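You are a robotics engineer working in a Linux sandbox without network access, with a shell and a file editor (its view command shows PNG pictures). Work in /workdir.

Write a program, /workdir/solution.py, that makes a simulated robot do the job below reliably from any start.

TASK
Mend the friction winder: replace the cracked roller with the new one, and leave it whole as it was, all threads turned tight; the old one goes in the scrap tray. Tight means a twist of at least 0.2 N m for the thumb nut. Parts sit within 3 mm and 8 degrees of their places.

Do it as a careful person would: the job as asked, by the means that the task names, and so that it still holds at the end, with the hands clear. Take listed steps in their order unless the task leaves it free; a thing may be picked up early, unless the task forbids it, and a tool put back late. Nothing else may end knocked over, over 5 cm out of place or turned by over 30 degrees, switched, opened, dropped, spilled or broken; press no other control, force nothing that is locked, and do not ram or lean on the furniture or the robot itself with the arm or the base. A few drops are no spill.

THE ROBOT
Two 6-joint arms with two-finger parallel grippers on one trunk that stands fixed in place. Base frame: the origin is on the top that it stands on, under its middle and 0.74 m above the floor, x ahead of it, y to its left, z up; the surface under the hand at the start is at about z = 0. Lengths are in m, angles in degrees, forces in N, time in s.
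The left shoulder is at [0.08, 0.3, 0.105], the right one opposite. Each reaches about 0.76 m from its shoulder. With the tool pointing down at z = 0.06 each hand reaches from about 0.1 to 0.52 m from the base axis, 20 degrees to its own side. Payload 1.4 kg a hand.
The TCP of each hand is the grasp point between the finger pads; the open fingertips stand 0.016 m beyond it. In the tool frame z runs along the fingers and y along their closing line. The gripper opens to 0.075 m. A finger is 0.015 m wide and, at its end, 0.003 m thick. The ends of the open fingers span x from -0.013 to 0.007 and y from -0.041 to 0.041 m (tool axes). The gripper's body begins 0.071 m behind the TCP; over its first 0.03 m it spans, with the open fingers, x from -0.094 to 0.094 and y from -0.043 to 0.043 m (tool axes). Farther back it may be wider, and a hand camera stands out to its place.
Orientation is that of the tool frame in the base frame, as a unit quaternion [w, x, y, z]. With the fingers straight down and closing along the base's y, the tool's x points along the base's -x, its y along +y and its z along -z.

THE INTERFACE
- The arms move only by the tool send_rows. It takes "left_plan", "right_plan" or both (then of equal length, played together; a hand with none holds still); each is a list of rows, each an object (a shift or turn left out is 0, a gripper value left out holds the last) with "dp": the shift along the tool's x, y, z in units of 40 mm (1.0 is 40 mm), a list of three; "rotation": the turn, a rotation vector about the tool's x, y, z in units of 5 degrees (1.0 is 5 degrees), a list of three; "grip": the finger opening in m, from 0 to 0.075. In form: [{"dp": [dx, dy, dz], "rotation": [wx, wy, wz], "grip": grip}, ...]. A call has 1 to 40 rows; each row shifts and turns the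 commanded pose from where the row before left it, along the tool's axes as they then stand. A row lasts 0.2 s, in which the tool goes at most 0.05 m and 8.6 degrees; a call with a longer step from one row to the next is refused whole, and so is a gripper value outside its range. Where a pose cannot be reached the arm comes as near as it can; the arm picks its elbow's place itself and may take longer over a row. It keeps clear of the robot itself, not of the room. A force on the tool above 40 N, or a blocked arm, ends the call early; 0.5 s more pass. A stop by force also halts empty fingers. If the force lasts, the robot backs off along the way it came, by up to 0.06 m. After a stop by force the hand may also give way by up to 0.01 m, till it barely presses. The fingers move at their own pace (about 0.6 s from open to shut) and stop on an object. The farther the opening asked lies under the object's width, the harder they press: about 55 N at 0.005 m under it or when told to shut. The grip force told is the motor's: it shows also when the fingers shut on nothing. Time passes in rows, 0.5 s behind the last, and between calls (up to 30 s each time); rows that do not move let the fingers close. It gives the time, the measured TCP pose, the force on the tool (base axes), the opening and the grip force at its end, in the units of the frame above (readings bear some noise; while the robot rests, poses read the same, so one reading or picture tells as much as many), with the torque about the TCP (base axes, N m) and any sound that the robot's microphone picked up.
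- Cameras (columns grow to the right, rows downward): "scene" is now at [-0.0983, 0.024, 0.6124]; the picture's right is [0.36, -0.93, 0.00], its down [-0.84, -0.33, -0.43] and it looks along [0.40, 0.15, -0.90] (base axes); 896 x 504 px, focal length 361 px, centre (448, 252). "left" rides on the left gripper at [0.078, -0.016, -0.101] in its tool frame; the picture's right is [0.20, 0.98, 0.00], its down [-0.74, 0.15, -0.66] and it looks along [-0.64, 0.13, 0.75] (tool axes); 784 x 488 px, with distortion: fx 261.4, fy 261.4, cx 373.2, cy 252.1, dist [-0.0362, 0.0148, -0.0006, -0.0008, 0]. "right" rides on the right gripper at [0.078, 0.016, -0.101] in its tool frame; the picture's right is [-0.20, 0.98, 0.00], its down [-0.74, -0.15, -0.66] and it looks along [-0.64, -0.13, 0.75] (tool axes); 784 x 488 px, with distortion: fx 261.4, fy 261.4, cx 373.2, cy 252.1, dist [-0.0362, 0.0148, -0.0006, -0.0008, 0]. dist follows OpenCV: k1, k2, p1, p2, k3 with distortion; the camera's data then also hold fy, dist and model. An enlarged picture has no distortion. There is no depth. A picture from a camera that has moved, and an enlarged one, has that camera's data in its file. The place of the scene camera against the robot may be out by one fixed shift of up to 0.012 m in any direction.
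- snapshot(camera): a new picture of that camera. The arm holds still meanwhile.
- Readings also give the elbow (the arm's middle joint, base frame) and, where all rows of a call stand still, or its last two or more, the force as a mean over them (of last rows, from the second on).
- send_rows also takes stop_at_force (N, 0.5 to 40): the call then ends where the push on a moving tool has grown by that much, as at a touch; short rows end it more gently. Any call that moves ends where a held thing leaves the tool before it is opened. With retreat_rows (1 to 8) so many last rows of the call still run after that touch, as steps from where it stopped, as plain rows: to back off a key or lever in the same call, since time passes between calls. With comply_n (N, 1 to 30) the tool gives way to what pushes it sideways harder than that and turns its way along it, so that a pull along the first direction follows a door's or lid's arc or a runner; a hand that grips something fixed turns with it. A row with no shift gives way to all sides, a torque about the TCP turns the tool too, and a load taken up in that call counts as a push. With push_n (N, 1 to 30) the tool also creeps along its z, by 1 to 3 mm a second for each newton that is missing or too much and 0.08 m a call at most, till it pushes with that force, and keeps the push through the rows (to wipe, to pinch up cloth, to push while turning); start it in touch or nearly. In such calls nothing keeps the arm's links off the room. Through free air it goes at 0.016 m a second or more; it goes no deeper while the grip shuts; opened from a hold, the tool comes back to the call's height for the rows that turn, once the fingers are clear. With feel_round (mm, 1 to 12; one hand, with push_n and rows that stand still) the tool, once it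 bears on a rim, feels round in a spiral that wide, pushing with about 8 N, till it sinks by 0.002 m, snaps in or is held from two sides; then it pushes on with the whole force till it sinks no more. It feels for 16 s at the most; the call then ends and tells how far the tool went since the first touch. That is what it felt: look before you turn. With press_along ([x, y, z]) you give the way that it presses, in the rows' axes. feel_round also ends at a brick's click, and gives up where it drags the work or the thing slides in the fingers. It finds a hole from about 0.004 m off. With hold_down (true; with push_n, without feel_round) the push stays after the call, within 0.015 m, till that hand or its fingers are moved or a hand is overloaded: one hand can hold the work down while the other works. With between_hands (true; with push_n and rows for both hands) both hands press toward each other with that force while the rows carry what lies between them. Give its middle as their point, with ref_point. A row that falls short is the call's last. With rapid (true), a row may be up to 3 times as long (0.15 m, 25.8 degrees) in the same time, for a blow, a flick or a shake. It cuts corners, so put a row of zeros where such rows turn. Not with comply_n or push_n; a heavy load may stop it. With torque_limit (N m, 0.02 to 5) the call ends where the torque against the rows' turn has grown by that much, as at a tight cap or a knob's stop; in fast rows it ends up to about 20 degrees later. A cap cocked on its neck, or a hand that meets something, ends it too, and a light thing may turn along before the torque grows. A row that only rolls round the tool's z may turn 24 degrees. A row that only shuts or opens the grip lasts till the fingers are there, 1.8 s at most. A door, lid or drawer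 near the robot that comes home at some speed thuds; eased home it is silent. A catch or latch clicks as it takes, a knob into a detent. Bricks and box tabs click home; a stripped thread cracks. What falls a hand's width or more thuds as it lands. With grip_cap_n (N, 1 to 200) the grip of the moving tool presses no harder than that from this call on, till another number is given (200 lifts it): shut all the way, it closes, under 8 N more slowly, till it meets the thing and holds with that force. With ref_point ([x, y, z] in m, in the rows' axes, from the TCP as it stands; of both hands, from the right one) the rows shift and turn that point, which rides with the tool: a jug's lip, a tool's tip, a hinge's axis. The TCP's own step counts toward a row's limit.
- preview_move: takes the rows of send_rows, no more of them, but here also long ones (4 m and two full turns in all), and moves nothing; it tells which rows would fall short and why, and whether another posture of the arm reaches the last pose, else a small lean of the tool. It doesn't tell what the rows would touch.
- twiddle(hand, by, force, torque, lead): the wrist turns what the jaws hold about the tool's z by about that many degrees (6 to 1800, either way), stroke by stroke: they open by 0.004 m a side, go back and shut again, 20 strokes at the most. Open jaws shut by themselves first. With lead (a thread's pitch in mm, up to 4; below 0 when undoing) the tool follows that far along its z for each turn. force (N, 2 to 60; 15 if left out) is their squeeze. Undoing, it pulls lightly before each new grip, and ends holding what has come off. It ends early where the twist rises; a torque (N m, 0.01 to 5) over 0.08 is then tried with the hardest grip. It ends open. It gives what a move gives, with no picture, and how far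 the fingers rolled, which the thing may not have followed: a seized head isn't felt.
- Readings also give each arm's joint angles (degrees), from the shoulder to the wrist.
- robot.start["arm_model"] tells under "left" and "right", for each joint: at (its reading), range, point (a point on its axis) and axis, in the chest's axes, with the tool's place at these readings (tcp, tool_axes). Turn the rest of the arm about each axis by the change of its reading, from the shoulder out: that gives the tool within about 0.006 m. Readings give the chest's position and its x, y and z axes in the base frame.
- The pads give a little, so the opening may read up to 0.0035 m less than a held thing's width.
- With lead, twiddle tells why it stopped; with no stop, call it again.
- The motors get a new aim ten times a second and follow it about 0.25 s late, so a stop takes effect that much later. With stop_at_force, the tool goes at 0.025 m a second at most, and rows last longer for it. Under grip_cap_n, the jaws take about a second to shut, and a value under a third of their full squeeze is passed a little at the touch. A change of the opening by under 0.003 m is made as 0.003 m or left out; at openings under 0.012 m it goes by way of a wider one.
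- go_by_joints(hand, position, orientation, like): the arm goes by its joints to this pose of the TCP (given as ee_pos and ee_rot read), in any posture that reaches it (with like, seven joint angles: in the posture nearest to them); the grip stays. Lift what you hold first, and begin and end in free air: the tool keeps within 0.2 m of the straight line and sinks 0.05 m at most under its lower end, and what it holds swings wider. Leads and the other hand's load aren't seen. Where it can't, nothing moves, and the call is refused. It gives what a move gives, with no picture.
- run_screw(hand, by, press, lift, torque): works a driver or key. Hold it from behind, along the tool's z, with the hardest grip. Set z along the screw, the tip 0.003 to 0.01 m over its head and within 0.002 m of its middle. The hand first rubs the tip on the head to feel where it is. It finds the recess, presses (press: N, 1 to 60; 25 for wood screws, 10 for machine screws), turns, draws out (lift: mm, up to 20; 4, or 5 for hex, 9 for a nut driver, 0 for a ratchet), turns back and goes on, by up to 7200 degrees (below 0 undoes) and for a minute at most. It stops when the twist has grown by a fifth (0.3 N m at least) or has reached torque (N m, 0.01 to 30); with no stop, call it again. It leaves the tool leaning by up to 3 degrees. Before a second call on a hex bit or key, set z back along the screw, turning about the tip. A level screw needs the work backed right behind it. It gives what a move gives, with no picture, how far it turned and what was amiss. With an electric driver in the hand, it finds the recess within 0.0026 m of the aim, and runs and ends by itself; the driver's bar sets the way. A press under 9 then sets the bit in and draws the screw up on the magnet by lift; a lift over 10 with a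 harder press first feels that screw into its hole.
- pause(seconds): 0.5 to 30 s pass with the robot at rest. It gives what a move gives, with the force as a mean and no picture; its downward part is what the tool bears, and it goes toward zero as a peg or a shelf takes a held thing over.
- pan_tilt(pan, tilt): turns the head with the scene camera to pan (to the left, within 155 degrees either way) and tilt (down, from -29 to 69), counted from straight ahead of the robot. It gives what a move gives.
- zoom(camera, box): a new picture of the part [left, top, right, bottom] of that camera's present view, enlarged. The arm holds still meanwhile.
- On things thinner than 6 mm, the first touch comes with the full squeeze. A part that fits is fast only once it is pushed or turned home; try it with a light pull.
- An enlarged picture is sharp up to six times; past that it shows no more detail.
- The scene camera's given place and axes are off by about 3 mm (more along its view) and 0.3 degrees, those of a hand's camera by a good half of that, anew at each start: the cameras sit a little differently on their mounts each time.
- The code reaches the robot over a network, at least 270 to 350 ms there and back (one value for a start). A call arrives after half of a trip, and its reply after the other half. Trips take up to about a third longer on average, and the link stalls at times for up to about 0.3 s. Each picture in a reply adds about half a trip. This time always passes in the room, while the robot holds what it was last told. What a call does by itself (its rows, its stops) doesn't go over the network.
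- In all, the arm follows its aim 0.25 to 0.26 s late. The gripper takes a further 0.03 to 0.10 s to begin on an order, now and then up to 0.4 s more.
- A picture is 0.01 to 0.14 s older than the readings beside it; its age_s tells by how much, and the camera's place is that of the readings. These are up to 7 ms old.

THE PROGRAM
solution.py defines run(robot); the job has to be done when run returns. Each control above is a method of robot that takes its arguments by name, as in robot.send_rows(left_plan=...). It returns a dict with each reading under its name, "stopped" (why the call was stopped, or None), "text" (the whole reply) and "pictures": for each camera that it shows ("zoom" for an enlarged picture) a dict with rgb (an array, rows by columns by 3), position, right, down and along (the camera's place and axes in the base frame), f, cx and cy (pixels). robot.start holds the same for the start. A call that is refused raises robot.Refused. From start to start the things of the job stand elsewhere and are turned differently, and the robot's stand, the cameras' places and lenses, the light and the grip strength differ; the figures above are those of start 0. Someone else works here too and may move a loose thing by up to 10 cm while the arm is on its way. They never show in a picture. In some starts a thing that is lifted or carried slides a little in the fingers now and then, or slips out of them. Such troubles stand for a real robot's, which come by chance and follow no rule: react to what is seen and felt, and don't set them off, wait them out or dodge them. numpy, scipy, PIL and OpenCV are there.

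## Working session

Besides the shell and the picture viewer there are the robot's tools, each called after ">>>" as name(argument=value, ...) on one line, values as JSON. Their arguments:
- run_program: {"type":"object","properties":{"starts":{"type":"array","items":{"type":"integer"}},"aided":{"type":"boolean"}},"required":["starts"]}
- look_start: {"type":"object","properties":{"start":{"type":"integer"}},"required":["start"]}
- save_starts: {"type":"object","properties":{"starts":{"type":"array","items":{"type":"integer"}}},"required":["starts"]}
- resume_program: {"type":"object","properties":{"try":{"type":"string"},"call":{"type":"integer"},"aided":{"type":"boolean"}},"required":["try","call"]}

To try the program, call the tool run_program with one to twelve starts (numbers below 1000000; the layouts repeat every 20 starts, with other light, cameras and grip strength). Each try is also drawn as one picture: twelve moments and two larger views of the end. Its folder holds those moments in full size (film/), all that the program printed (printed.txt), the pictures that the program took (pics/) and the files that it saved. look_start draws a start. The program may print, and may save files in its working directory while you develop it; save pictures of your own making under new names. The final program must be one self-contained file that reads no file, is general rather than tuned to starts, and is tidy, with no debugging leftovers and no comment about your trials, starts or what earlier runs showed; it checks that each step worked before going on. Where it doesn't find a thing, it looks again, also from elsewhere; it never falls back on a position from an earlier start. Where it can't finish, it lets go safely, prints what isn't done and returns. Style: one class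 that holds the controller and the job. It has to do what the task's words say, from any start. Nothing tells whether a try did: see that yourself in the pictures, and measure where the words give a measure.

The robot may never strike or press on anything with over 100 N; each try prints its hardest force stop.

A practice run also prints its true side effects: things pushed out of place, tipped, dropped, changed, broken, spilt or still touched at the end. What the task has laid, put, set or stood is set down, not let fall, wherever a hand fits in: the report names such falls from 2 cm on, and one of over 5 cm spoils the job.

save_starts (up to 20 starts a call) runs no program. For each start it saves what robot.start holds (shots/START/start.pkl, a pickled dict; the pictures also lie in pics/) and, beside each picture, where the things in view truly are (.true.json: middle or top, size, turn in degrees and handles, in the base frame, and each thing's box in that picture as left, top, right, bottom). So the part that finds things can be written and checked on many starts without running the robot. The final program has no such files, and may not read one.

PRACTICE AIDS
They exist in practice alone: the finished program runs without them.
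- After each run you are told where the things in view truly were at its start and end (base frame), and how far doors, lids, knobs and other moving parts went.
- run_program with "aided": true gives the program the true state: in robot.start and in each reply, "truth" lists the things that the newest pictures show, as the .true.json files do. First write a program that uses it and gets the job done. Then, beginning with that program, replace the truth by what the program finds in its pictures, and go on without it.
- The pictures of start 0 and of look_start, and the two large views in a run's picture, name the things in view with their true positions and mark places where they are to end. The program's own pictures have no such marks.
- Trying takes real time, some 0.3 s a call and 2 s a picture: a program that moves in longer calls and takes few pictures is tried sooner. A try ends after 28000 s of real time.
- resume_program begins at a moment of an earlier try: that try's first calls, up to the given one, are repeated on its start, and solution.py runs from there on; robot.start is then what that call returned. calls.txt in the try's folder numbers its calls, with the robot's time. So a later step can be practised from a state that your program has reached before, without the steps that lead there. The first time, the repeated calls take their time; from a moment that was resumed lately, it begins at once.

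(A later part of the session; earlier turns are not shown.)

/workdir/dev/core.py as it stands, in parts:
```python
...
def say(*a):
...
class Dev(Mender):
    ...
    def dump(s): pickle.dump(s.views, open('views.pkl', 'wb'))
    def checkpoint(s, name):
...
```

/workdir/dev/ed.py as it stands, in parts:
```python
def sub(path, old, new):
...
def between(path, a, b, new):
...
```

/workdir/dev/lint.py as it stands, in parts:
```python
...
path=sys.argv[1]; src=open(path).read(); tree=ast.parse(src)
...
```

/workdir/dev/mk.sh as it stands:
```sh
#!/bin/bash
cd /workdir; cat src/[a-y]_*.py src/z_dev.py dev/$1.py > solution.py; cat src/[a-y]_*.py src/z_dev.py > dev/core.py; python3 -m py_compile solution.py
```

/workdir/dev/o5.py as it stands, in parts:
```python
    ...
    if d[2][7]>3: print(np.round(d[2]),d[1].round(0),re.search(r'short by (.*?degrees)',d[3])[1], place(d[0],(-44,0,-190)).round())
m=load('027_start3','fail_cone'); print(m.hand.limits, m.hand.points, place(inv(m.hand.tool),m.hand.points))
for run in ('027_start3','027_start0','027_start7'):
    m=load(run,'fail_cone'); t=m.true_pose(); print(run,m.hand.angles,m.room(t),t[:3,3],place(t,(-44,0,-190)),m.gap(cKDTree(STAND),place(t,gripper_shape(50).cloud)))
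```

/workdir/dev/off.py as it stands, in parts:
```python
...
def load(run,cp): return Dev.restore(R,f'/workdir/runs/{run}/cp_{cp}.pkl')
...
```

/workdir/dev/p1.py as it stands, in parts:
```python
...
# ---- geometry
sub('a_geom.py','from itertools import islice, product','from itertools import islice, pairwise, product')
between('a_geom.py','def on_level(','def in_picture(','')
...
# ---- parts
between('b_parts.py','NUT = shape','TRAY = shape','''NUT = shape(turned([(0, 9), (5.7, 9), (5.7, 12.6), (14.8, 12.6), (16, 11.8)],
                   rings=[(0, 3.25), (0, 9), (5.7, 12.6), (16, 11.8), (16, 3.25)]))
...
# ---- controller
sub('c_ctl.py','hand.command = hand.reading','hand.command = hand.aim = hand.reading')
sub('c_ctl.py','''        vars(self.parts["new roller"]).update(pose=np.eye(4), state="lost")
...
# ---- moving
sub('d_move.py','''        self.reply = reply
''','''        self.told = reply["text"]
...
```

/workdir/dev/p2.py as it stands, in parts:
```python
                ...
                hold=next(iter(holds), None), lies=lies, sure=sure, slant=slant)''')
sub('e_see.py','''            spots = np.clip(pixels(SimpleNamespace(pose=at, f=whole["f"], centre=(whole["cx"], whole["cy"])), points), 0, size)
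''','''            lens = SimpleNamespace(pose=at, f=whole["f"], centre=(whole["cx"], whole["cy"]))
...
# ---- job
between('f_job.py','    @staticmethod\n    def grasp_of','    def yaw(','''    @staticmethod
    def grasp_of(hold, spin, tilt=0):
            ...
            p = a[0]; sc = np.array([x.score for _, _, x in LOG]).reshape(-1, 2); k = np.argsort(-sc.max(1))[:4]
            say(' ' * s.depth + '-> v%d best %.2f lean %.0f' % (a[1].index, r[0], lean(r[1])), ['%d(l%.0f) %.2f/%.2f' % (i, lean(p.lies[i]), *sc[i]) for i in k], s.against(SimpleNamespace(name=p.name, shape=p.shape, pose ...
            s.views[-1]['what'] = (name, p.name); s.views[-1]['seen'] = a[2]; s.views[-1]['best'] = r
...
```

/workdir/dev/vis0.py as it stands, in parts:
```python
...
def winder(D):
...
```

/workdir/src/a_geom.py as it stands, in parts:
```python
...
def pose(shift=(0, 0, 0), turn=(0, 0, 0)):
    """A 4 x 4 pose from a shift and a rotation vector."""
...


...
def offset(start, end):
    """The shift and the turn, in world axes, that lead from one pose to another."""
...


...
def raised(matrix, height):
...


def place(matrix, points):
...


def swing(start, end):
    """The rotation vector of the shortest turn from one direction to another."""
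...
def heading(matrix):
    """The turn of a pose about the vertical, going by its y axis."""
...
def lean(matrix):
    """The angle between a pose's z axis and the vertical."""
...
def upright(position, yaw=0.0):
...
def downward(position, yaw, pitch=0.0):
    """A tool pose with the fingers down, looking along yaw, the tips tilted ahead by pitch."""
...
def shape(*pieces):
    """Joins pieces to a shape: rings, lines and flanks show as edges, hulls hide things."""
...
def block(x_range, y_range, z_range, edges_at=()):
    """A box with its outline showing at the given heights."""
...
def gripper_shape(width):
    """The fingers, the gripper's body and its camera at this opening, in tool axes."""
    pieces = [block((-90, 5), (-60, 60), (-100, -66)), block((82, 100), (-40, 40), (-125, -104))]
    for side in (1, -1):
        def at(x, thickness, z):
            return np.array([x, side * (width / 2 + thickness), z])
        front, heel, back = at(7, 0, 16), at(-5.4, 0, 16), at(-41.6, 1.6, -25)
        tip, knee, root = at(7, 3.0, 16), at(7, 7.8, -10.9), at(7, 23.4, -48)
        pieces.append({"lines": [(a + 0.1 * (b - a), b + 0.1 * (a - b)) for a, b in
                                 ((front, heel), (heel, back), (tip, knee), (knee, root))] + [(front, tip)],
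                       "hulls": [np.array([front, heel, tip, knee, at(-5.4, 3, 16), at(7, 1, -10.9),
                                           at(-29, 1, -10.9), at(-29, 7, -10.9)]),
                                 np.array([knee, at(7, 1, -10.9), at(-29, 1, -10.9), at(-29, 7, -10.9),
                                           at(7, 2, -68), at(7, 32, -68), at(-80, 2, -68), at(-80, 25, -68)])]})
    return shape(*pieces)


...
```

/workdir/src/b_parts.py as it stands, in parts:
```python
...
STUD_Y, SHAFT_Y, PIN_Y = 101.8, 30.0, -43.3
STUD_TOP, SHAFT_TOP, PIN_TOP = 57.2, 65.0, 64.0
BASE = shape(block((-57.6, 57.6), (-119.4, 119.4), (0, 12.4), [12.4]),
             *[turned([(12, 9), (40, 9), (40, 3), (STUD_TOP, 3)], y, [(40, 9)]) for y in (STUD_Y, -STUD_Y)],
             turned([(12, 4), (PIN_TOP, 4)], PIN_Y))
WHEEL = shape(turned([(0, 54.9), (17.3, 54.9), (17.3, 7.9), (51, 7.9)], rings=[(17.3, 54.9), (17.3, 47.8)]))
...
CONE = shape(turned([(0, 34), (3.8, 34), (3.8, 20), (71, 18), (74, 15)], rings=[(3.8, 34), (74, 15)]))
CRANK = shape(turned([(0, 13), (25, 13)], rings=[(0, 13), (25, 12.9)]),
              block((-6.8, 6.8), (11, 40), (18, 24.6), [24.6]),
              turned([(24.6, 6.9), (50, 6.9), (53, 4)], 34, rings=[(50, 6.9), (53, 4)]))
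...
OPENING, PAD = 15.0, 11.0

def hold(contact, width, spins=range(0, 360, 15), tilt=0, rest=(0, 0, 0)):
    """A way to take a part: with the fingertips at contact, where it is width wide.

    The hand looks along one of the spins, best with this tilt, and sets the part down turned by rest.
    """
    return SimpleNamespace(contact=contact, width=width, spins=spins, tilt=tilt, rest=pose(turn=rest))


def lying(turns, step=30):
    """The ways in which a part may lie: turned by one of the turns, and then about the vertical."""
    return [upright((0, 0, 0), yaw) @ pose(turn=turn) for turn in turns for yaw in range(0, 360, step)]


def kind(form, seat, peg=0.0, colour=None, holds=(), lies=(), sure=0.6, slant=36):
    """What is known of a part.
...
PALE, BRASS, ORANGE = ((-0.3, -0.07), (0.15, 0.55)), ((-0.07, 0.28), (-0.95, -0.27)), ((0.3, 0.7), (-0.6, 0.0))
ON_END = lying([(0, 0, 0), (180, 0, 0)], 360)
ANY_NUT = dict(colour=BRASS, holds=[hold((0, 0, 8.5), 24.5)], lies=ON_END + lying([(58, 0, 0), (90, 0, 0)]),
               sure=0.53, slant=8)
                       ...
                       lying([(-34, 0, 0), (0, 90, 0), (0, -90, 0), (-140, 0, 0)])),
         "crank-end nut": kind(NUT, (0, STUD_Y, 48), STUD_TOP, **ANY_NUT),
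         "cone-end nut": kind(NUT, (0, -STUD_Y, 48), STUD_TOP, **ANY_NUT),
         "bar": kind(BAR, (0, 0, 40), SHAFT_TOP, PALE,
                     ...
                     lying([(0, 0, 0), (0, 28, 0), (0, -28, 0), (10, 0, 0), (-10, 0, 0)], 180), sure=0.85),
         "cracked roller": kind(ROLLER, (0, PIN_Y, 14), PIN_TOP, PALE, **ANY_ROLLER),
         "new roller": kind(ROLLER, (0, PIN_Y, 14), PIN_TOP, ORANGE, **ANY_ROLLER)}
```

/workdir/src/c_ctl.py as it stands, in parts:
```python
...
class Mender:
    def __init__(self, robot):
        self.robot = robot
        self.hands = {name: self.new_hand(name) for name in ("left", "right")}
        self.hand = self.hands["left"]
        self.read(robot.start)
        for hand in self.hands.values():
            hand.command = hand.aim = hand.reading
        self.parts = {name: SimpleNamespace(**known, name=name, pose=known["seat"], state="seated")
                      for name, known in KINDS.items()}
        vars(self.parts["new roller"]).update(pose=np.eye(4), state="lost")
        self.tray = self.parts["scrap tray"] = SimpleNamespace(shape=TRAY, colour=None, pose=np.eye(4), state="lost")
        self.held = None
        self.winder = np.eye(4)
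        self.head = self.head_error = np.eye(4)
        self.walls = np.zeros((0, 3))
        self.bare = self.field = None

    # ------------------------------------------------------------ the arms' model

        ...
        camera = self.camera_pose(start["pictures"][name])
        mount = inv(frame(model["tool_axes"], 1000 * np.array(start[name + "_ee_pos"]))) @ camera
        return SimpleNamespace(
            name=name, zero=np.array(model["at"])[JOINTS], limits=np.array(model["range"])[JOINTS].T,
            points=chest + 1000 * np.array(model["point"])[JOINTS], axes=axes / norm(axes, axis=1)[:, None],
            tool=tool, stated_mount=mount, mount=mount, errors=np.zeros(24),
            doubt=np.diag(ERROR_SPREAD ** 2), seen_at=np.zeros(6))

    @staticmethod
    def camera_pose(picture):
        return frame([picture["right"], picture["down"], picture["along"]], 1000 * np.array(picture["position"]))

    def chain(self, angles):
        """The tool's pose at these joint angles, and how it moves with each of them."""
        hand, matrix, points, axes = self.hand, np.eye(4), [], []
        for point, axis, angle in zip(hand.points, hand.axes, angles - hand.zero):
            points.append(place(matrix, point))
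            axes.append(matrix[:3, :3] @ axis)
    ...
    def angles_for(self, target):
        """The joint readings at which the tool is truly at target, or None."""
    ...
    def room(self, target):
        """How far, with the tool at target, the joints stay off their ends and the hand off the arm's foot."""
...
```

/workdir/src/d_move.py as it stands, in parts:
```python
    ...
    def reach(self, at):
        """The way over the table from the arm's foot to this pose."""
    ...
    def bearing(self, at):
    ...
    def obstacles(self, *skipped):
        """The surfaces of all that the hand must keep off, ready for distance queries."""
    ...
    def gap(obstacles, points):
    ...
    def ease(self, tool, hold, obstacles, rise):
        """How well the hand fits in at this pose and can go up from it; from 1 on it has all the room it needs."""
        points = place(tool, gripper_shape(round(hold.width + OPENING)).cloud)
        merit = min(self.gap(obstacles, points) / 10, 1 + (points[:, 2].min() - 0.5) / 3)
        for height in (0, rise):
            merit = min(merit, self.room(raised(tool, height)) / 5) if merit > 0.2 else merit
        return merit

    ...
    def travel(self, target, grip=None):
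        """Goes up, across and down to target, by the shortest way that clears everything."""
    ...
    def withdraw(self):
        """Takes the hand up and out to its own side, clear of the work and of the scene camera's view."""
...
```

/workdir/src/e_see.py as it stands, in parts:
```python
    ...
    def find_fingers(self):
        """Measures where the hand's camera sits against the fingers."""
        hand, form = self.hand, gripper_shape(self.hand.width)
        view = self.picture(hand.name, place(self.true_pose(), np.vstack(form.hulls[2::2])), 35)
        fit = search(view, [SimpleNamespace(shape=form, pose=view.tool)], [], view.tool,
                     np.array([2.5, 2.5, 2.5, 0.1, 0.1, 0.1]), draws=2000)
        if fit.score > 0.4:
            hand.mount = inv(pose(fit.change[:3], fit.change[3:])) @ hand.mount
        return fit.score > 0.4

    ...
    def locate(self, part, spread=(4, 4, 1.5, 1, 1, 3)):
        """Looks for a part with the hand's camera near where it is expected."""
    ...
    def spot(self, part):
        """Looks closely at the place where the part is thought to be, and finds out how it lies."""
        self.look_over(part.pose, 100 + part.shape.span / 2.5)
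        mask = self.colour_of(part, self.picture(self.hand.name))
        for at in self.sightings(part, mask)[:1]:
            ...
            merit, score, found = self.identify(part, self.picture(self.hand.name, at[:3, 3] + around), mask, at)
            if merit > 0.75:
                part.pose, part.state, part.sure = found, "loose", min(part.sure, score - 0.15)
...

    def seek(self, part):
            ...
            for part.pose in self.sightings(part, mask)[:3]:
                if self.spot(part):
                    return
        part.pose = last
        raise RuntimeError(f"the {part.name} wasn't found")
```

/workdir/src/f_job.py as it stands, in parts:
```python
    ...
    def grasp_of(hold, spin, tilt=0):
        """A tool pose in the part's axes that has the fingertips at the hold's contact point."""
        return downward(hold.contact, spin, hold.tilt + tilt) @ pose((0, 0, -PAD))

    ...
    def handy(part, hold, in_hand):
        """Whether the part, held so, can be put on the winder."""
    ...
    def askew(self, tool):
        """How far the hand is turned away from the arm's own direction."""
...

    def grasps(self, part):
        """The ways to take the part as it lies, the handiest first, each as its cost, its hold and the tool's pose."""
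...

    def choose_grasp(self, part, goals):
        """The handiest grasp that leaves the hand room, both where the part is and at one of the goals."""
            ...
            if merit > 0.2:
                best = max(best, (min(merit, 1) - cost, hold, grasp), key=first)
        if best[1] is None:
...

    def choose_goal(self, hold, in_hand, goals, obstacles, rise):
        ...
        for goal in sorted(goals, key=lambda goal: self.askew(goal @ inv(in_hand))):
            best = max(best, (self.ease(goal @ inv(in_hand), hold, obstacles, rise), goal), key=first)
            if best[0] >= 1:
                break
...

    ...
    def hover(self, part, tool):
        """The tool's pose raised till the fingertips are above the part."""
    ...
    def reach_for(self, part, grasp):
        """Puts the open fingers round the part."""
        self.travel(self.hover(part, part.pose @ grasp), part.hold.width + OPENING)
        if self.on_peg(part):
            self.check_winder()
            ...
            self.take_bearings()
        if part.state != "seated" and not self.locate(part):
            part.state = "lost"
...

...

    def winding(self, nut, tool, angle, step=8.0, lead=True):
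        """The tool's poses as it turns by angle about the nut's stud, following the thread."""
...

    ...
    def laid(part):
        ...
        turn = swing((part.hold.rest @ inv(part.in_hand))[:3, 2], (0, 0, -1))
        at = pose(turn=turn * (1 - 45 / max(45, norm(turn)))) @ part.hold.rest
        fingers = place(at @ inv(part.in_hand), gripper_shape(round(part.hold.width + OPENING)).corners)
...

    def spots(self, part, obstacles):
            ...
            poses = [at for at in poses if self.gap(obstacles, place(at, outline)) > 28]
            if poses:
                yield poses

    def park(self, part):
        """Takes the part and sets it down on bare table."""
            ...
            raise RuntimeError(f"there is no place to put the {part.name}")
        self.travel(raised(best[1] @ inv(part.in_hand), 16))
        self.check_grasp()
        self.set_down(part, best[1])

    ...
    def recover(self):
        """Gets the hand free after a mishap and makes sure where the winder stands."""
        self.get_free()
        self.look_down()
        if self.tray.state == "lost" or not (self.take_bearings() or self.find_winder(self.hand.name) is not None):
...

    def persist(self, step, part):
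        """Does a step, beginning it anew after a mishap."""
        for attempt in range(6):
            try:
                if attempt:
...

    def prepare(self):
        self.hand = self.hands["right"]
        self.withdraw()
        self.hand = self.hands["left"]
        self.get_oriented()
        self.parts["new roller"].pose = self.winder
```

```bash
cd /workdir; cp -r src src_ctx5; cat > dev/p4.py <<'E'
import sys; sys.path.insert(0,'dev')
from ed import *
sub('a_geom.py','''    """The fingers, the gripper's body and its camera at this opening, in tool axes."""
    pieces = [block((-90, 5), (-60, 60), (-100, -66)), block((82, 100), (-40, 40), (-125, -104))]
''','''    """The fingers at this opening, the gripper's body, its camera and the wrist, in tool axes."""
    pieces = []
''')
sub('a_geom.py','''at(-80, 25, -68)])]})
    return shape(*pieces)''','''at(-80, 25, -68)])]})
    return shape(*pieces, block((-90, 5), (-60, 60), (-100, -66)), block((-100, -80), (-15, 15), (-100, -58)),
                 block((82, 100), (-40, 40), (-125, -104)), block((-100, -5), (-45, 45), (-270, -130)))''')
sub('e_see.py','np.vstack(form.hulls[2::2])','np.vstack(form.hulls[0:4:2])')
between('b_parts.py','def hold(','def lying(','''def hold(contact, width, spins=range(0, 360, 15), tilt=0, rest=(0, 0, 0), top=(0, 0, 1)):
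    """A way to take a part: with the fingertips at contact, where it is width wide.

    The hand comes from top, looks along one of the spins, best with this tilt, and sets the part down turned by rest.
    """
    return SimpleNamespace(contact=contact, width=width, spins=spins, tilt=tilt, rest=pose(turn=rest),
                           axes=pose(contact, swing((0, 0, 1), top)))


''')
between('b_parts.py','ANY_NUT =','         "crank-end nut"','''BY_FACES = dict(spins=[0, 180], rest=(90, 0, 0), top=(0, 1, 0))
ANY_NUT = dict(colour=BRASS, holds=[hold((0, 0, 8.5), 24.5), hold((0, 0, 8), 16, **BY_FACES)],
               lies=ON_END + lying([(52, 0, 0), (90, 0, 0)]), sure=0.53, slant=8)
ANY_ROLLER = dict(holds=[hold((0, 0, 14), 35), hold((0, 0, 11), 22, **BY_FACES)],
                  lies=ON_END[:1] + lying([(90, 0, 0)]) + lying([(30, 0, 0)], 60))
TIPPED = (-34, 0, 0)
KINDS = {"base": kind(BASE, (0, 0, 0)),
         "wheel": kind(WHEEL, (0, SHAFT_Y, 14)),
         "cone": kind(CONE, (0, PIN_Y, 49), PIN_TOP, PALE, [hold((0, 0, z), 37) for z in (45, 25, 62)],
                      ON_END[:1] + lying([(103, 0, 0)])),
         "crank": kind(CRANK, (0, SHAFT_Y, 50), SHAFT_TOP, PALE,
                       [hold((0, 0, 14), 25, [-90], -15, TIPPED), hold((0, 14, 21), 53.5, [0, 180]),
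                        hold((0, 34, 41), 13.5, rest=TIPPED)],
                       lying([TIPPED, (0, 90, 0), (0, -90, 0), (-140, 0, 0)])),
''')
sub('f_job.py','return downward(hold.contact, spin, hold.tilt + tilt) @ pose((0, 0, -PAD))','return hold.axes @ downward((0, 0, 0), spin, hold.tilt + tilt) @ pose((0, 0, -PAD))')
between('f_job.py','    def grasps(','    def choose_grasp(','''    def misses(self, tool):
        """How often the way to about this pose has ended in a mishap."""
        changes = [offset(tool, failed) for failed in self.failed]
        return sum(norm(change[:3]) < 30 and norm(change[3:]) < 18 for change in changes)

    def grasps(self, part):
        """The ways to take the part as it lies, the handiest first, each as its cost, its hold and the tool's pose."""
        found, itself = [], cKDTree(part.shape.cloud)
        for rank, hold in enumerate(part.holds):
            for spin, tilt in product(hold.spins, range(-180, 180, 10)):
                grasp = self.grasp_of(hold, spin, tilt)
                tool = part.pose @ grasp
                if (lean(tool) > 133 and abs(tool[2, 1]) < 0.55
                        and self.gap(itself, place(grasp, gripper_shape(round(hold.width + OPENING)).cloud)) > 3):
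                    cost = (not self.handy(part, hold, inv(grasp))) + rank / 10 + (tilt / 60) ** 2
                    cost += lean(hold.rest) // 90 * 12 + 2 * self.misses(tool) + self.askew(tool) / 1e4
                    found.append((cost, hold, grasp))
        return sorted(found, key=first)

''')
sub('f_job.py','''            best = max(best, (self.ease(goal @ inv(in_hand), hold, obstacles, rise), goal), key=first)
''','''            tool = goal @ inv(in_hand)
            best = max(best, (self.ease(tool, hold, obstacles, rise) - 0.3 * self.misses(tool), goal), key=first)
''')
sub('d_move.py','''; from 1 on it has all the room it needs."""''','''; at 1 it has all the room it needs."""''')
sub('d_move.py','merit = min(self.gap(obstacles, points) / 10, 1 + (points[:, 2].min() - 0.5) / 3)','merit = min(1, self.gap(obstacles, points) / 10, 1 + (points[:, 2].min() - 0.4) / 3)')
sub('f_job.py','(min(merit, 1) - cost, hold, grasp)','(merit - cost, hold, grasp)')
sub('f_job.py','''        """Puts the open fingers round the part."""
        self.travel(self.hover(part, part.pose @ grasp), part.hold.width + OPENING)''','''        """Puts the open fingers round the part."""
        self.bound_for = part.pose @ grasp
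        self.travel(self.hover(part, self.bound_for), part.hold.width + OPENING)''')
sub('f_job.py','''if part.state != "seated" and not self.locate(part):''','''if part.state != "seated" and not self.locate(part) and part.state != "found again":''')
sub('e_see.py','''                if self.spot(part):
                    return
''','''                if self.spot(part):
                    if norm(offset(last, part.pose)[:3]) < 8:
                        part.state = "found again"
                    return
''')
sub('e_see.py','if merit > 0.75:','if merit > 0.75 or score > 0.68:')
sub('f_job.py','(1 - 45 / max(45, norm(turn)))','(1 - 38 / max(38, norm(turn)))')
sub('f_job.py','''            if poses:
                yield poses
''','''            if part.hold is not part.holds[0]:
                poses = [at for at in poses if self.within_reach(part.holds[0], at)]
            if poses:
                yield poses

    def within_reach(self, hold, at):
        """Whether the arm can take a part in this hold after it has been set down so."""
        rest = upright(at[:3, 3], heading(at)) @ hold.rest
        return any(self.room(rest @ self.grasp_of(hold, spin)) > 10 for spin in hold.spins)
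''')
sub('f_job.py','''        self.travel(raised(best[1] @ inv(part.in_hand), 16))
''','''        self.bound_for = best[1] @ inv(part.in_hand)
        self.travel(raised(self.bound_for, 16))
''')
sub('f_job.py','''    def winding(self, nut,''','''    @staticmethod
    def winding(nut,''')
sub('f_job.py','for attempt in range(6):\n            try:','for attempt in range(8):\n            try:')
sub('f_job.py','''        """Gets the hand free after a mishap and makes sure where the winder stands."""
''','''        """Gets the hand free after a mishap and makes sure where the winder stands."""
        self.failed.append(self.bound_for)
''')
sub('c_ctl.py','''        self.bare = self.field = None
''','''        self.bare = self.field = None
        self.bound_for, self.failed = np.eye(4), []
''')
between('f_job.py','    def prepare(',None,'''    def prepare(self):
        """Gets the right hand out of the way and finds the work. The search for the new roller begins at the winder."""
        self.hand = self.hands["right"]
        self.persist(self.withdraw, recover=self.get_free)
        self.hand = self.hands["left"]
        self.persist(self.get_oriented, recover=self.get_free)
        self.parts["new roller"].pose = self.winder

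    def finish(self):
        """Sets down what the hand may still hold and takes it clear of the work."""
        if self.held:
            self.park(self.held)
        self.withdraw()

    def mend(self):
        """Takes the winder apart down to its roller, changes that, and builds it up again."""
        above = ["cone", "crank", "crank-end nut", "cone-end nut", "bar"]
        steps = ([("take off", self.park, name) for name in above] + [("scrap", self.scrap, "cracked roller")]
                 + [("fit", self.fit, name) for name in ["new roller"] + above[::-1]])
        try:
            self.prepare()
            while steps:
                _, step, name = steps[0]
                self.persist(step, self.parts[name])
                del steps[0]
            print("The winder is mended.")
        except RuntimeError as trouble:
            print(f"Giving up, as {trouble}. Not done:", ", ".join(f"{verb} the {name}" for verb, _, name in steps))
        try:
            self.persist(self.finish, recover=self.get_free)
        except RuntimeError:
            print("Not done: take the hand clear of the work")


def run(robot):
    Mender(robot).mend()
''')
between('f_job.py','    def persist(','    def prepare(','''    def persist(self, step, *parts, recover=None):
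        """Does a step, beginning it anew after a mishap."""
        for _ in range(8):
            try:
                if self.upset:
                    (recover or self.recover)()
                    self.upset = False
                return step(*parts)
            except (RuntimeError, self.robot.Refused) as trouble:
                print(f"Mishap: {trouble}.")
                self.upset = True
        raise RuntimeError("the same step failed again and again")

''')
sub('c_ctl.py','''        self.bound_for, self.failed = np.eye(4), []
''','''        self.bound_for, self.failed, self.upset = np.eye(4), [], False
''')
E
python3 dev/p4.py && cat > dev/y6.py <<'E'
def run(robot):
    m=Dev(robot); persist=m.persist; n=[0]
    def noting(step,*a,**k):
        persist(step,*a,**k); m.checkpoint('%02d'%n[0]); n[0]+=1
    object.__setattr__(m,'_p',None); Dev.persist=lambda s,*a,**k: noting(*a,**k)
    try: m.mend()
    except Exception: say(traceback.format_exc()); print(traceback.format_exc()[-300:])
    finally: m.dump()
E
dev/mk.sh y6; cat > dev/o4.py <<'E'
import sys; sys.path.insert(0,'dev')
from off import *
for run,name in [('027_start3','crank'),('027_start7','crank'),('027_start7','cone-end nut'),('027_start7','cracked roller'),('027_start11','cone'),('027_start11','crank'),('027_start0','cone'),('027_start3','cone'),('027_start7','cone'),('027_start3','crank-end nut'),('027_start7','crank-end nut'),('027_start3','cone-end nut'),('027_start3','bar')]:
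    m=load(run,'fail_'+name.replace(' ','_')); p=m.parts[name]; m.failed=[]
    print('=====',run,name,p.state,p.pose[:3,3].round(0),'lean %.0f'%lean(p.pose),'reach %.0f bearing %.0f'%(norm(m.reach(p.pose)),m.bearing(p.pose)))
    for k in range(3):
        t=time.time()
        try: g=m.choose_grasp(p,())
        except RuntimeError as e: print(e); break
        tool=p.pose@g; print('  w%.0f head %.0f lean %.0f xz %.2f in-hand %.0f ease %.2f room %.1f %.1fs'%(p.hold.width,heading(tool),180-lean(tool),tool[2,0],180-lean(g),m.ease(tool,p.hold,m.obstacles(p),15),m.room(tool),time.time()-t),m.angles_for(tool).round())
        m.failed.append(tool)
E
python3 dev/o4.py
```

```text
===== 027_start3 crank loose [303.  84.  13.] lean 61 reach 325 bearing -42
  w14 head 25 lean 32 xz -0.49 in-hand 30 ease 0.36 room 19.2 0.3s [ 56.  27.  94.  69. 120.  79.]
  w14 head 17 lean 44 xz -0.55 in-hand 20 ease 0.22 room 11.2 0.3s [ 61.  35.  87.  77. 130.  75.]
  w14 head 33 lean 21 xz -0.35 in-hand 40 ease 0.35 room 31.5 0.3s [ 50.  17. 106.  56. 109.  82.]
===== 027_start7 crank loose [369. 175.   8.] lean 34 reach 333 bearing -22
  w14 head -17 lean 34 xz -0.48 in-hand 60 ease 1.00 room 53.4 0.5s [ 10.   7. 122.  18.  75.  -0.]
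  w14 head 9 lean 26 xz -0.45 in-hand 60 ease 1.00 room 59.8 0.5s [ 22.  11. 114.  28. 105.  26.]
  w14 head 35 lean 43 xz -0.62 in-hand 70 ease 1.00 room 39.6 0.5s [ 33.  24. 100.  48. 134.  58.]
===== 027_start7 cone-end nut loose [256. -18.  11.] lean 90 reach 374 bearing -58
  w16 head -94 lean 30 xz -0.50 in-hand 90 ease 0.93 room 58.9 0.4s [ 53.  12. 116.  24.  72. -39.]
  w16 head -94 lean 30 xz -0.50 in-hand 90 ease 0.93 room 58.9 0.4s [ 53.  12. 116.  24.  72. -39.]
  w16 head -94 lean 30 xz -0.50 in-hand 90 ease 0.93 room 58.9 0.4s [ 53.  12. 116.  24.  72. -39.]
===== 027_start7 cracked roller loose [328. -19.  20.] lean 90 reach 416 bearing -50
  w22 head -79 lean 30 xz -0.50 in-hand 90 ease 1.00 room 64.9 0.4s [ 49.  16. 110.  23.  77. -29.]
  w22 head -79 lean 10 xz -0.17 in-hand 90 ease 0.56 room 37.1 0.4s [ 53.  31.  84.  51.  87. -28.]
  w22 head -79 lean 30 xz -0.50 in-hand 90 ease 1.00 room 64.9 0.5s [ 49.  16. 110.  23.  77. -29.]
===== 027_start11 cone loose [174.  26.  34.] lean 104 reach 297 bearing -67
the hand can't get at the cone
===== 027_start11 crank loose [226. 246.  60.] lean 155 reach 174 bearing -18
the hand can't get at the crank
===== 027_start0 cone loose [107. 184.  36.] lean 103 reach 125 bearing -68
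  w37 head -141 lean 36 xz 0.53 in-hand 70 ease 0.25 room 22.9 0.4s [117.   8. 132.  65. 117. -12.]
  w37 head -141 lean 20 xz 0.22 in-hand 90 ease 1.00 room 12.1 0.4s [110. -20. 145.  58. 112. -27.]
  w37 head -131 lean 29 xz 0.07 in-hand 100 ease 1.00 room 13.3 0.5s [ 75.   7. 125.  75.  81. -58.]
===== 027_start3 cone loose [112. 160.  36.] lean 104 reach 149 bearing -69
  w37 head -163 lean 45 xz 0.51 in-hand 70 ease 1.00 room 7.6 0.4s [131.   1. 145.  59. 129. -15.]
  w37 head -158 lean 28 xz 0.40 in-hand 80 ease 1.00 room 9.8 0.5s [119.  -9. 144.  60. 115. -35.]
  w37 head -158 lean 46 xz 0.68 in-hand 60 ease 0.28 room 11.2 0.5s [121.  10. 139.  67. 123. -22.]
===== 027_start7 cone loose [159. 223.  34.] lean 104 reach 125 bearing -38
  w37 head 31 lean 37 xz -0.56 in-hand 70 ease 1.00 room 7.8 0.4s [ 78. -13. 139.  74. 119. 107.]
  w37 head -153 lean 34 xz 0.57 in-hand 70 ease 1.00 room 8.4 0.4s [116.  -0. 141.  62. 111. -35.]
  w37 head 36 lean 38 xz -0.39 in-hand 80 ease 1.00 room 11.4 0.4s [ 70.   1. 132.  77. 109. 100.]
===== 027_start3 crank-end nut loose [267. 360.  16.] lean 89 reach 216 bearing 16
  w24 head 21 lean 24 xz 0.31 in-hand 70 ease 1.00 room 14.0 0.1s [-26.  26. 104.  74.  76. -10.]
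  w24 head 22 lean 9 xz 0.15 in-hand 80 ease 1.00 room 23.9 0.2s [-19.  16. 113.  64.  88.   2.]
  w24 head 21 lean 31 xz 0.13 in-hand 80 ease 0.85 room 20.3 0.2s [-34.  21. 111.  68.  62. -21.]
===== 027_start7 crank-end nut lost [215. 254.  29.] lean 179 reach 161 bearing -17
  w24 head 30 lean 40 xz -0.64 in-hand 140 ease 0.69 room 20.0 0.3s [ 50. -39. 153.  51. 130.  74.]
  w24 head -60 lean 41 xz -0.65 in-hand 140 ease 0.63 room 13.3 0.3s [-13. -43. 156.  49.  54. -71.]
  w24 head 60 lean 40 xz -0.64 in-hand 140 ease 0.40 room 8.3 0.3s [ 48. -18. 143.  63. 129. 110.]
===== 027_start3 cone-end nut lost [256. -18.   6.] lean 47 reach 374 bearing -58
  w24 head 57 lean 15 xz -0.09 in-hand 40 ease 0.79 room 7.0 0.3s [ 50.  37.  80.  81.  90. 106.]
  w24 head -102 lean 11 xz 0.11 in-hand 40 ease 0.77 room 24.5 0.3s [ 65.  33.  87.  63.  99. -38.]
  w24 head -112 lean 4 xz -0.05 in-hand 50 ease 1.00 room 23.1 0.3s [ 59.  32.  88.  65.  85. -54.]
===== 027_start3 bar lost [300. 118.  23.] lean 32 reach 301 bearing -37
  w30 head 46 lean 41 xz 0.39 in-hand 20 ease 0.39 room 46.2 0.1s [  6.  12. 127.  38.  48.  46.]
  w30 head -134 lean 36 xz -0.25 in-hand 10 ease 0.23 room 9.0 0.1s [  25.  -13.  143.   28.   62. -109.]
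  w30 head 46 lean 32 xz 0.11 in-hand 0 ease 1.00 room 41.4 0.1s [  6.   2. 134.  27.  64.  54.]
```

```bash
cd /workdir; cat > dev/p5.py <<'E'
import sys; sys.path.insert(0,'dev')
from ed import *
between('b_parts.py','def hold(','def lying(','''def hold(contact, width, spins=range(0, 360, 15), tilt=0, rest=(0, 0, 0), top=(0, 0, 1), cost=0.0):
    """A way to take a part: with the fingertips at contact, where it is width wide.

    The hand comes from top and looks along one of the spins, best with this tilt. It sets the part down
    turned by rest. A hold with a high cost is a last resort.
    """
    return SimpleNamespace(contact=contact, width=width, spins=spins, tilt=tilt, rest=pose(turn=rest),
                           axes=pose(contact, swing((0, 0, 1), top)), cost=cost)


''')
sub('b_parts.py','top=(0, 1, 0))','top=(0, 1, 0), cost=10)')
sub('f_job.py','''                    cost = (not self.handy(part, hold, inv(grasp))) + rank / 10 + (tilt / 60) ** 2
                    cost += lean(hold.rest) // 90 * 12 + 2 * self.misses(tool) + self.askew(tool) / 1e4
                    found.append((cost, hold, grasp))
''','''                    cost = hold.cost + rank / 10 + (tilt / 60) ** 2 + (not self.handy(part, hold, inv(grasp)))
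                    found.append((cost + 2 * self.misses(tool) + self.askew(tool) / 1e4, hold, grasp))
''')
E
python3 dev/p5.py; dev/mk.sh y6; python3 dev/lint.py solution.py | head -20; cat dev/sum.py
```

```text
unknown attrs set() | unused methods {'mend'} | unused attrs set()
unused globals {'run', 'os'}
long lines [1431, 1450, 1461, 1467, 1468, 1481, 1488, 1490, 1492, 1497, 1501, 1511, 1515, 1516, 1519]
import sys,re,glob,numpy as np
for d in sorted(glob.glob('runs/%s_*'%sys.argv[1])):
    L=open(d+'/log.txt').read().split('\n'); out=[]; cur=''; pull=None
    for i,l in enumerate(L):
        s=l.strip()
        if re.match(r'(park|fit|scrap) ',s): cur=s
        m=re.match(r'draw_off (cone$|crank$)',s)
        if m:
            F=[]
            for x in L[i+1:]:
                if not x.startswith('      .'): break
                F.append(float(re.search(r'Fz (\S+)',x).group(1)))
            out.append('%s pull %d'%(m.group(1),-min(F)))
        if s.startswith('check_grasp'):
            fits=re.findall(r'([as]) v(\d+) (\S+) n\d+ \[([^\]]*)\]',s); best=max(fits,key=lambda f:float(f[2])); c=np.array(best[3].split(),float)
            e=re.search(r'err \[([^\]]*)\]',s); e=np.array(e.group(1).split(),float) if e else np.zeros(3)
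            if float(best[2])<0.55 or np.abs(c).max()>3 or (np.abs(e).max()>3 and 'crank' != cur.split(' ',1)[1]): out.append('[%s] grasp v%s %s %s err %s'%(cur,best[1],best[2],c,e))
        if s.startswith('locate') and ('False' in s or np.abs(np.array(re.search(r'\[([^\]]*)\]',s).group(1).split(),float)).max()>4): out.append(s[:110])
        if s.startswith('take_bearings False') and len(sys.argv)>2: out.append('[%s] %s'%(cur,s[:60]))
        if s.startswith('MISHAP'): out.append('[%s] %s'%(cur,s))
        if s.startswith('feel'): out.append('[%s] feel'%cur)
        m=re.search(r"\['(.*)'\]",s)
        if m and not re.search('torque grew|out of reach',s): out.append('[%s] %s'%(cur,m.group(1)[:80]))
    o=[]
    for x in out:
        if not o or o[-1]!=x: o.append(x)
    print(d[5:],'; '.join(o))
```

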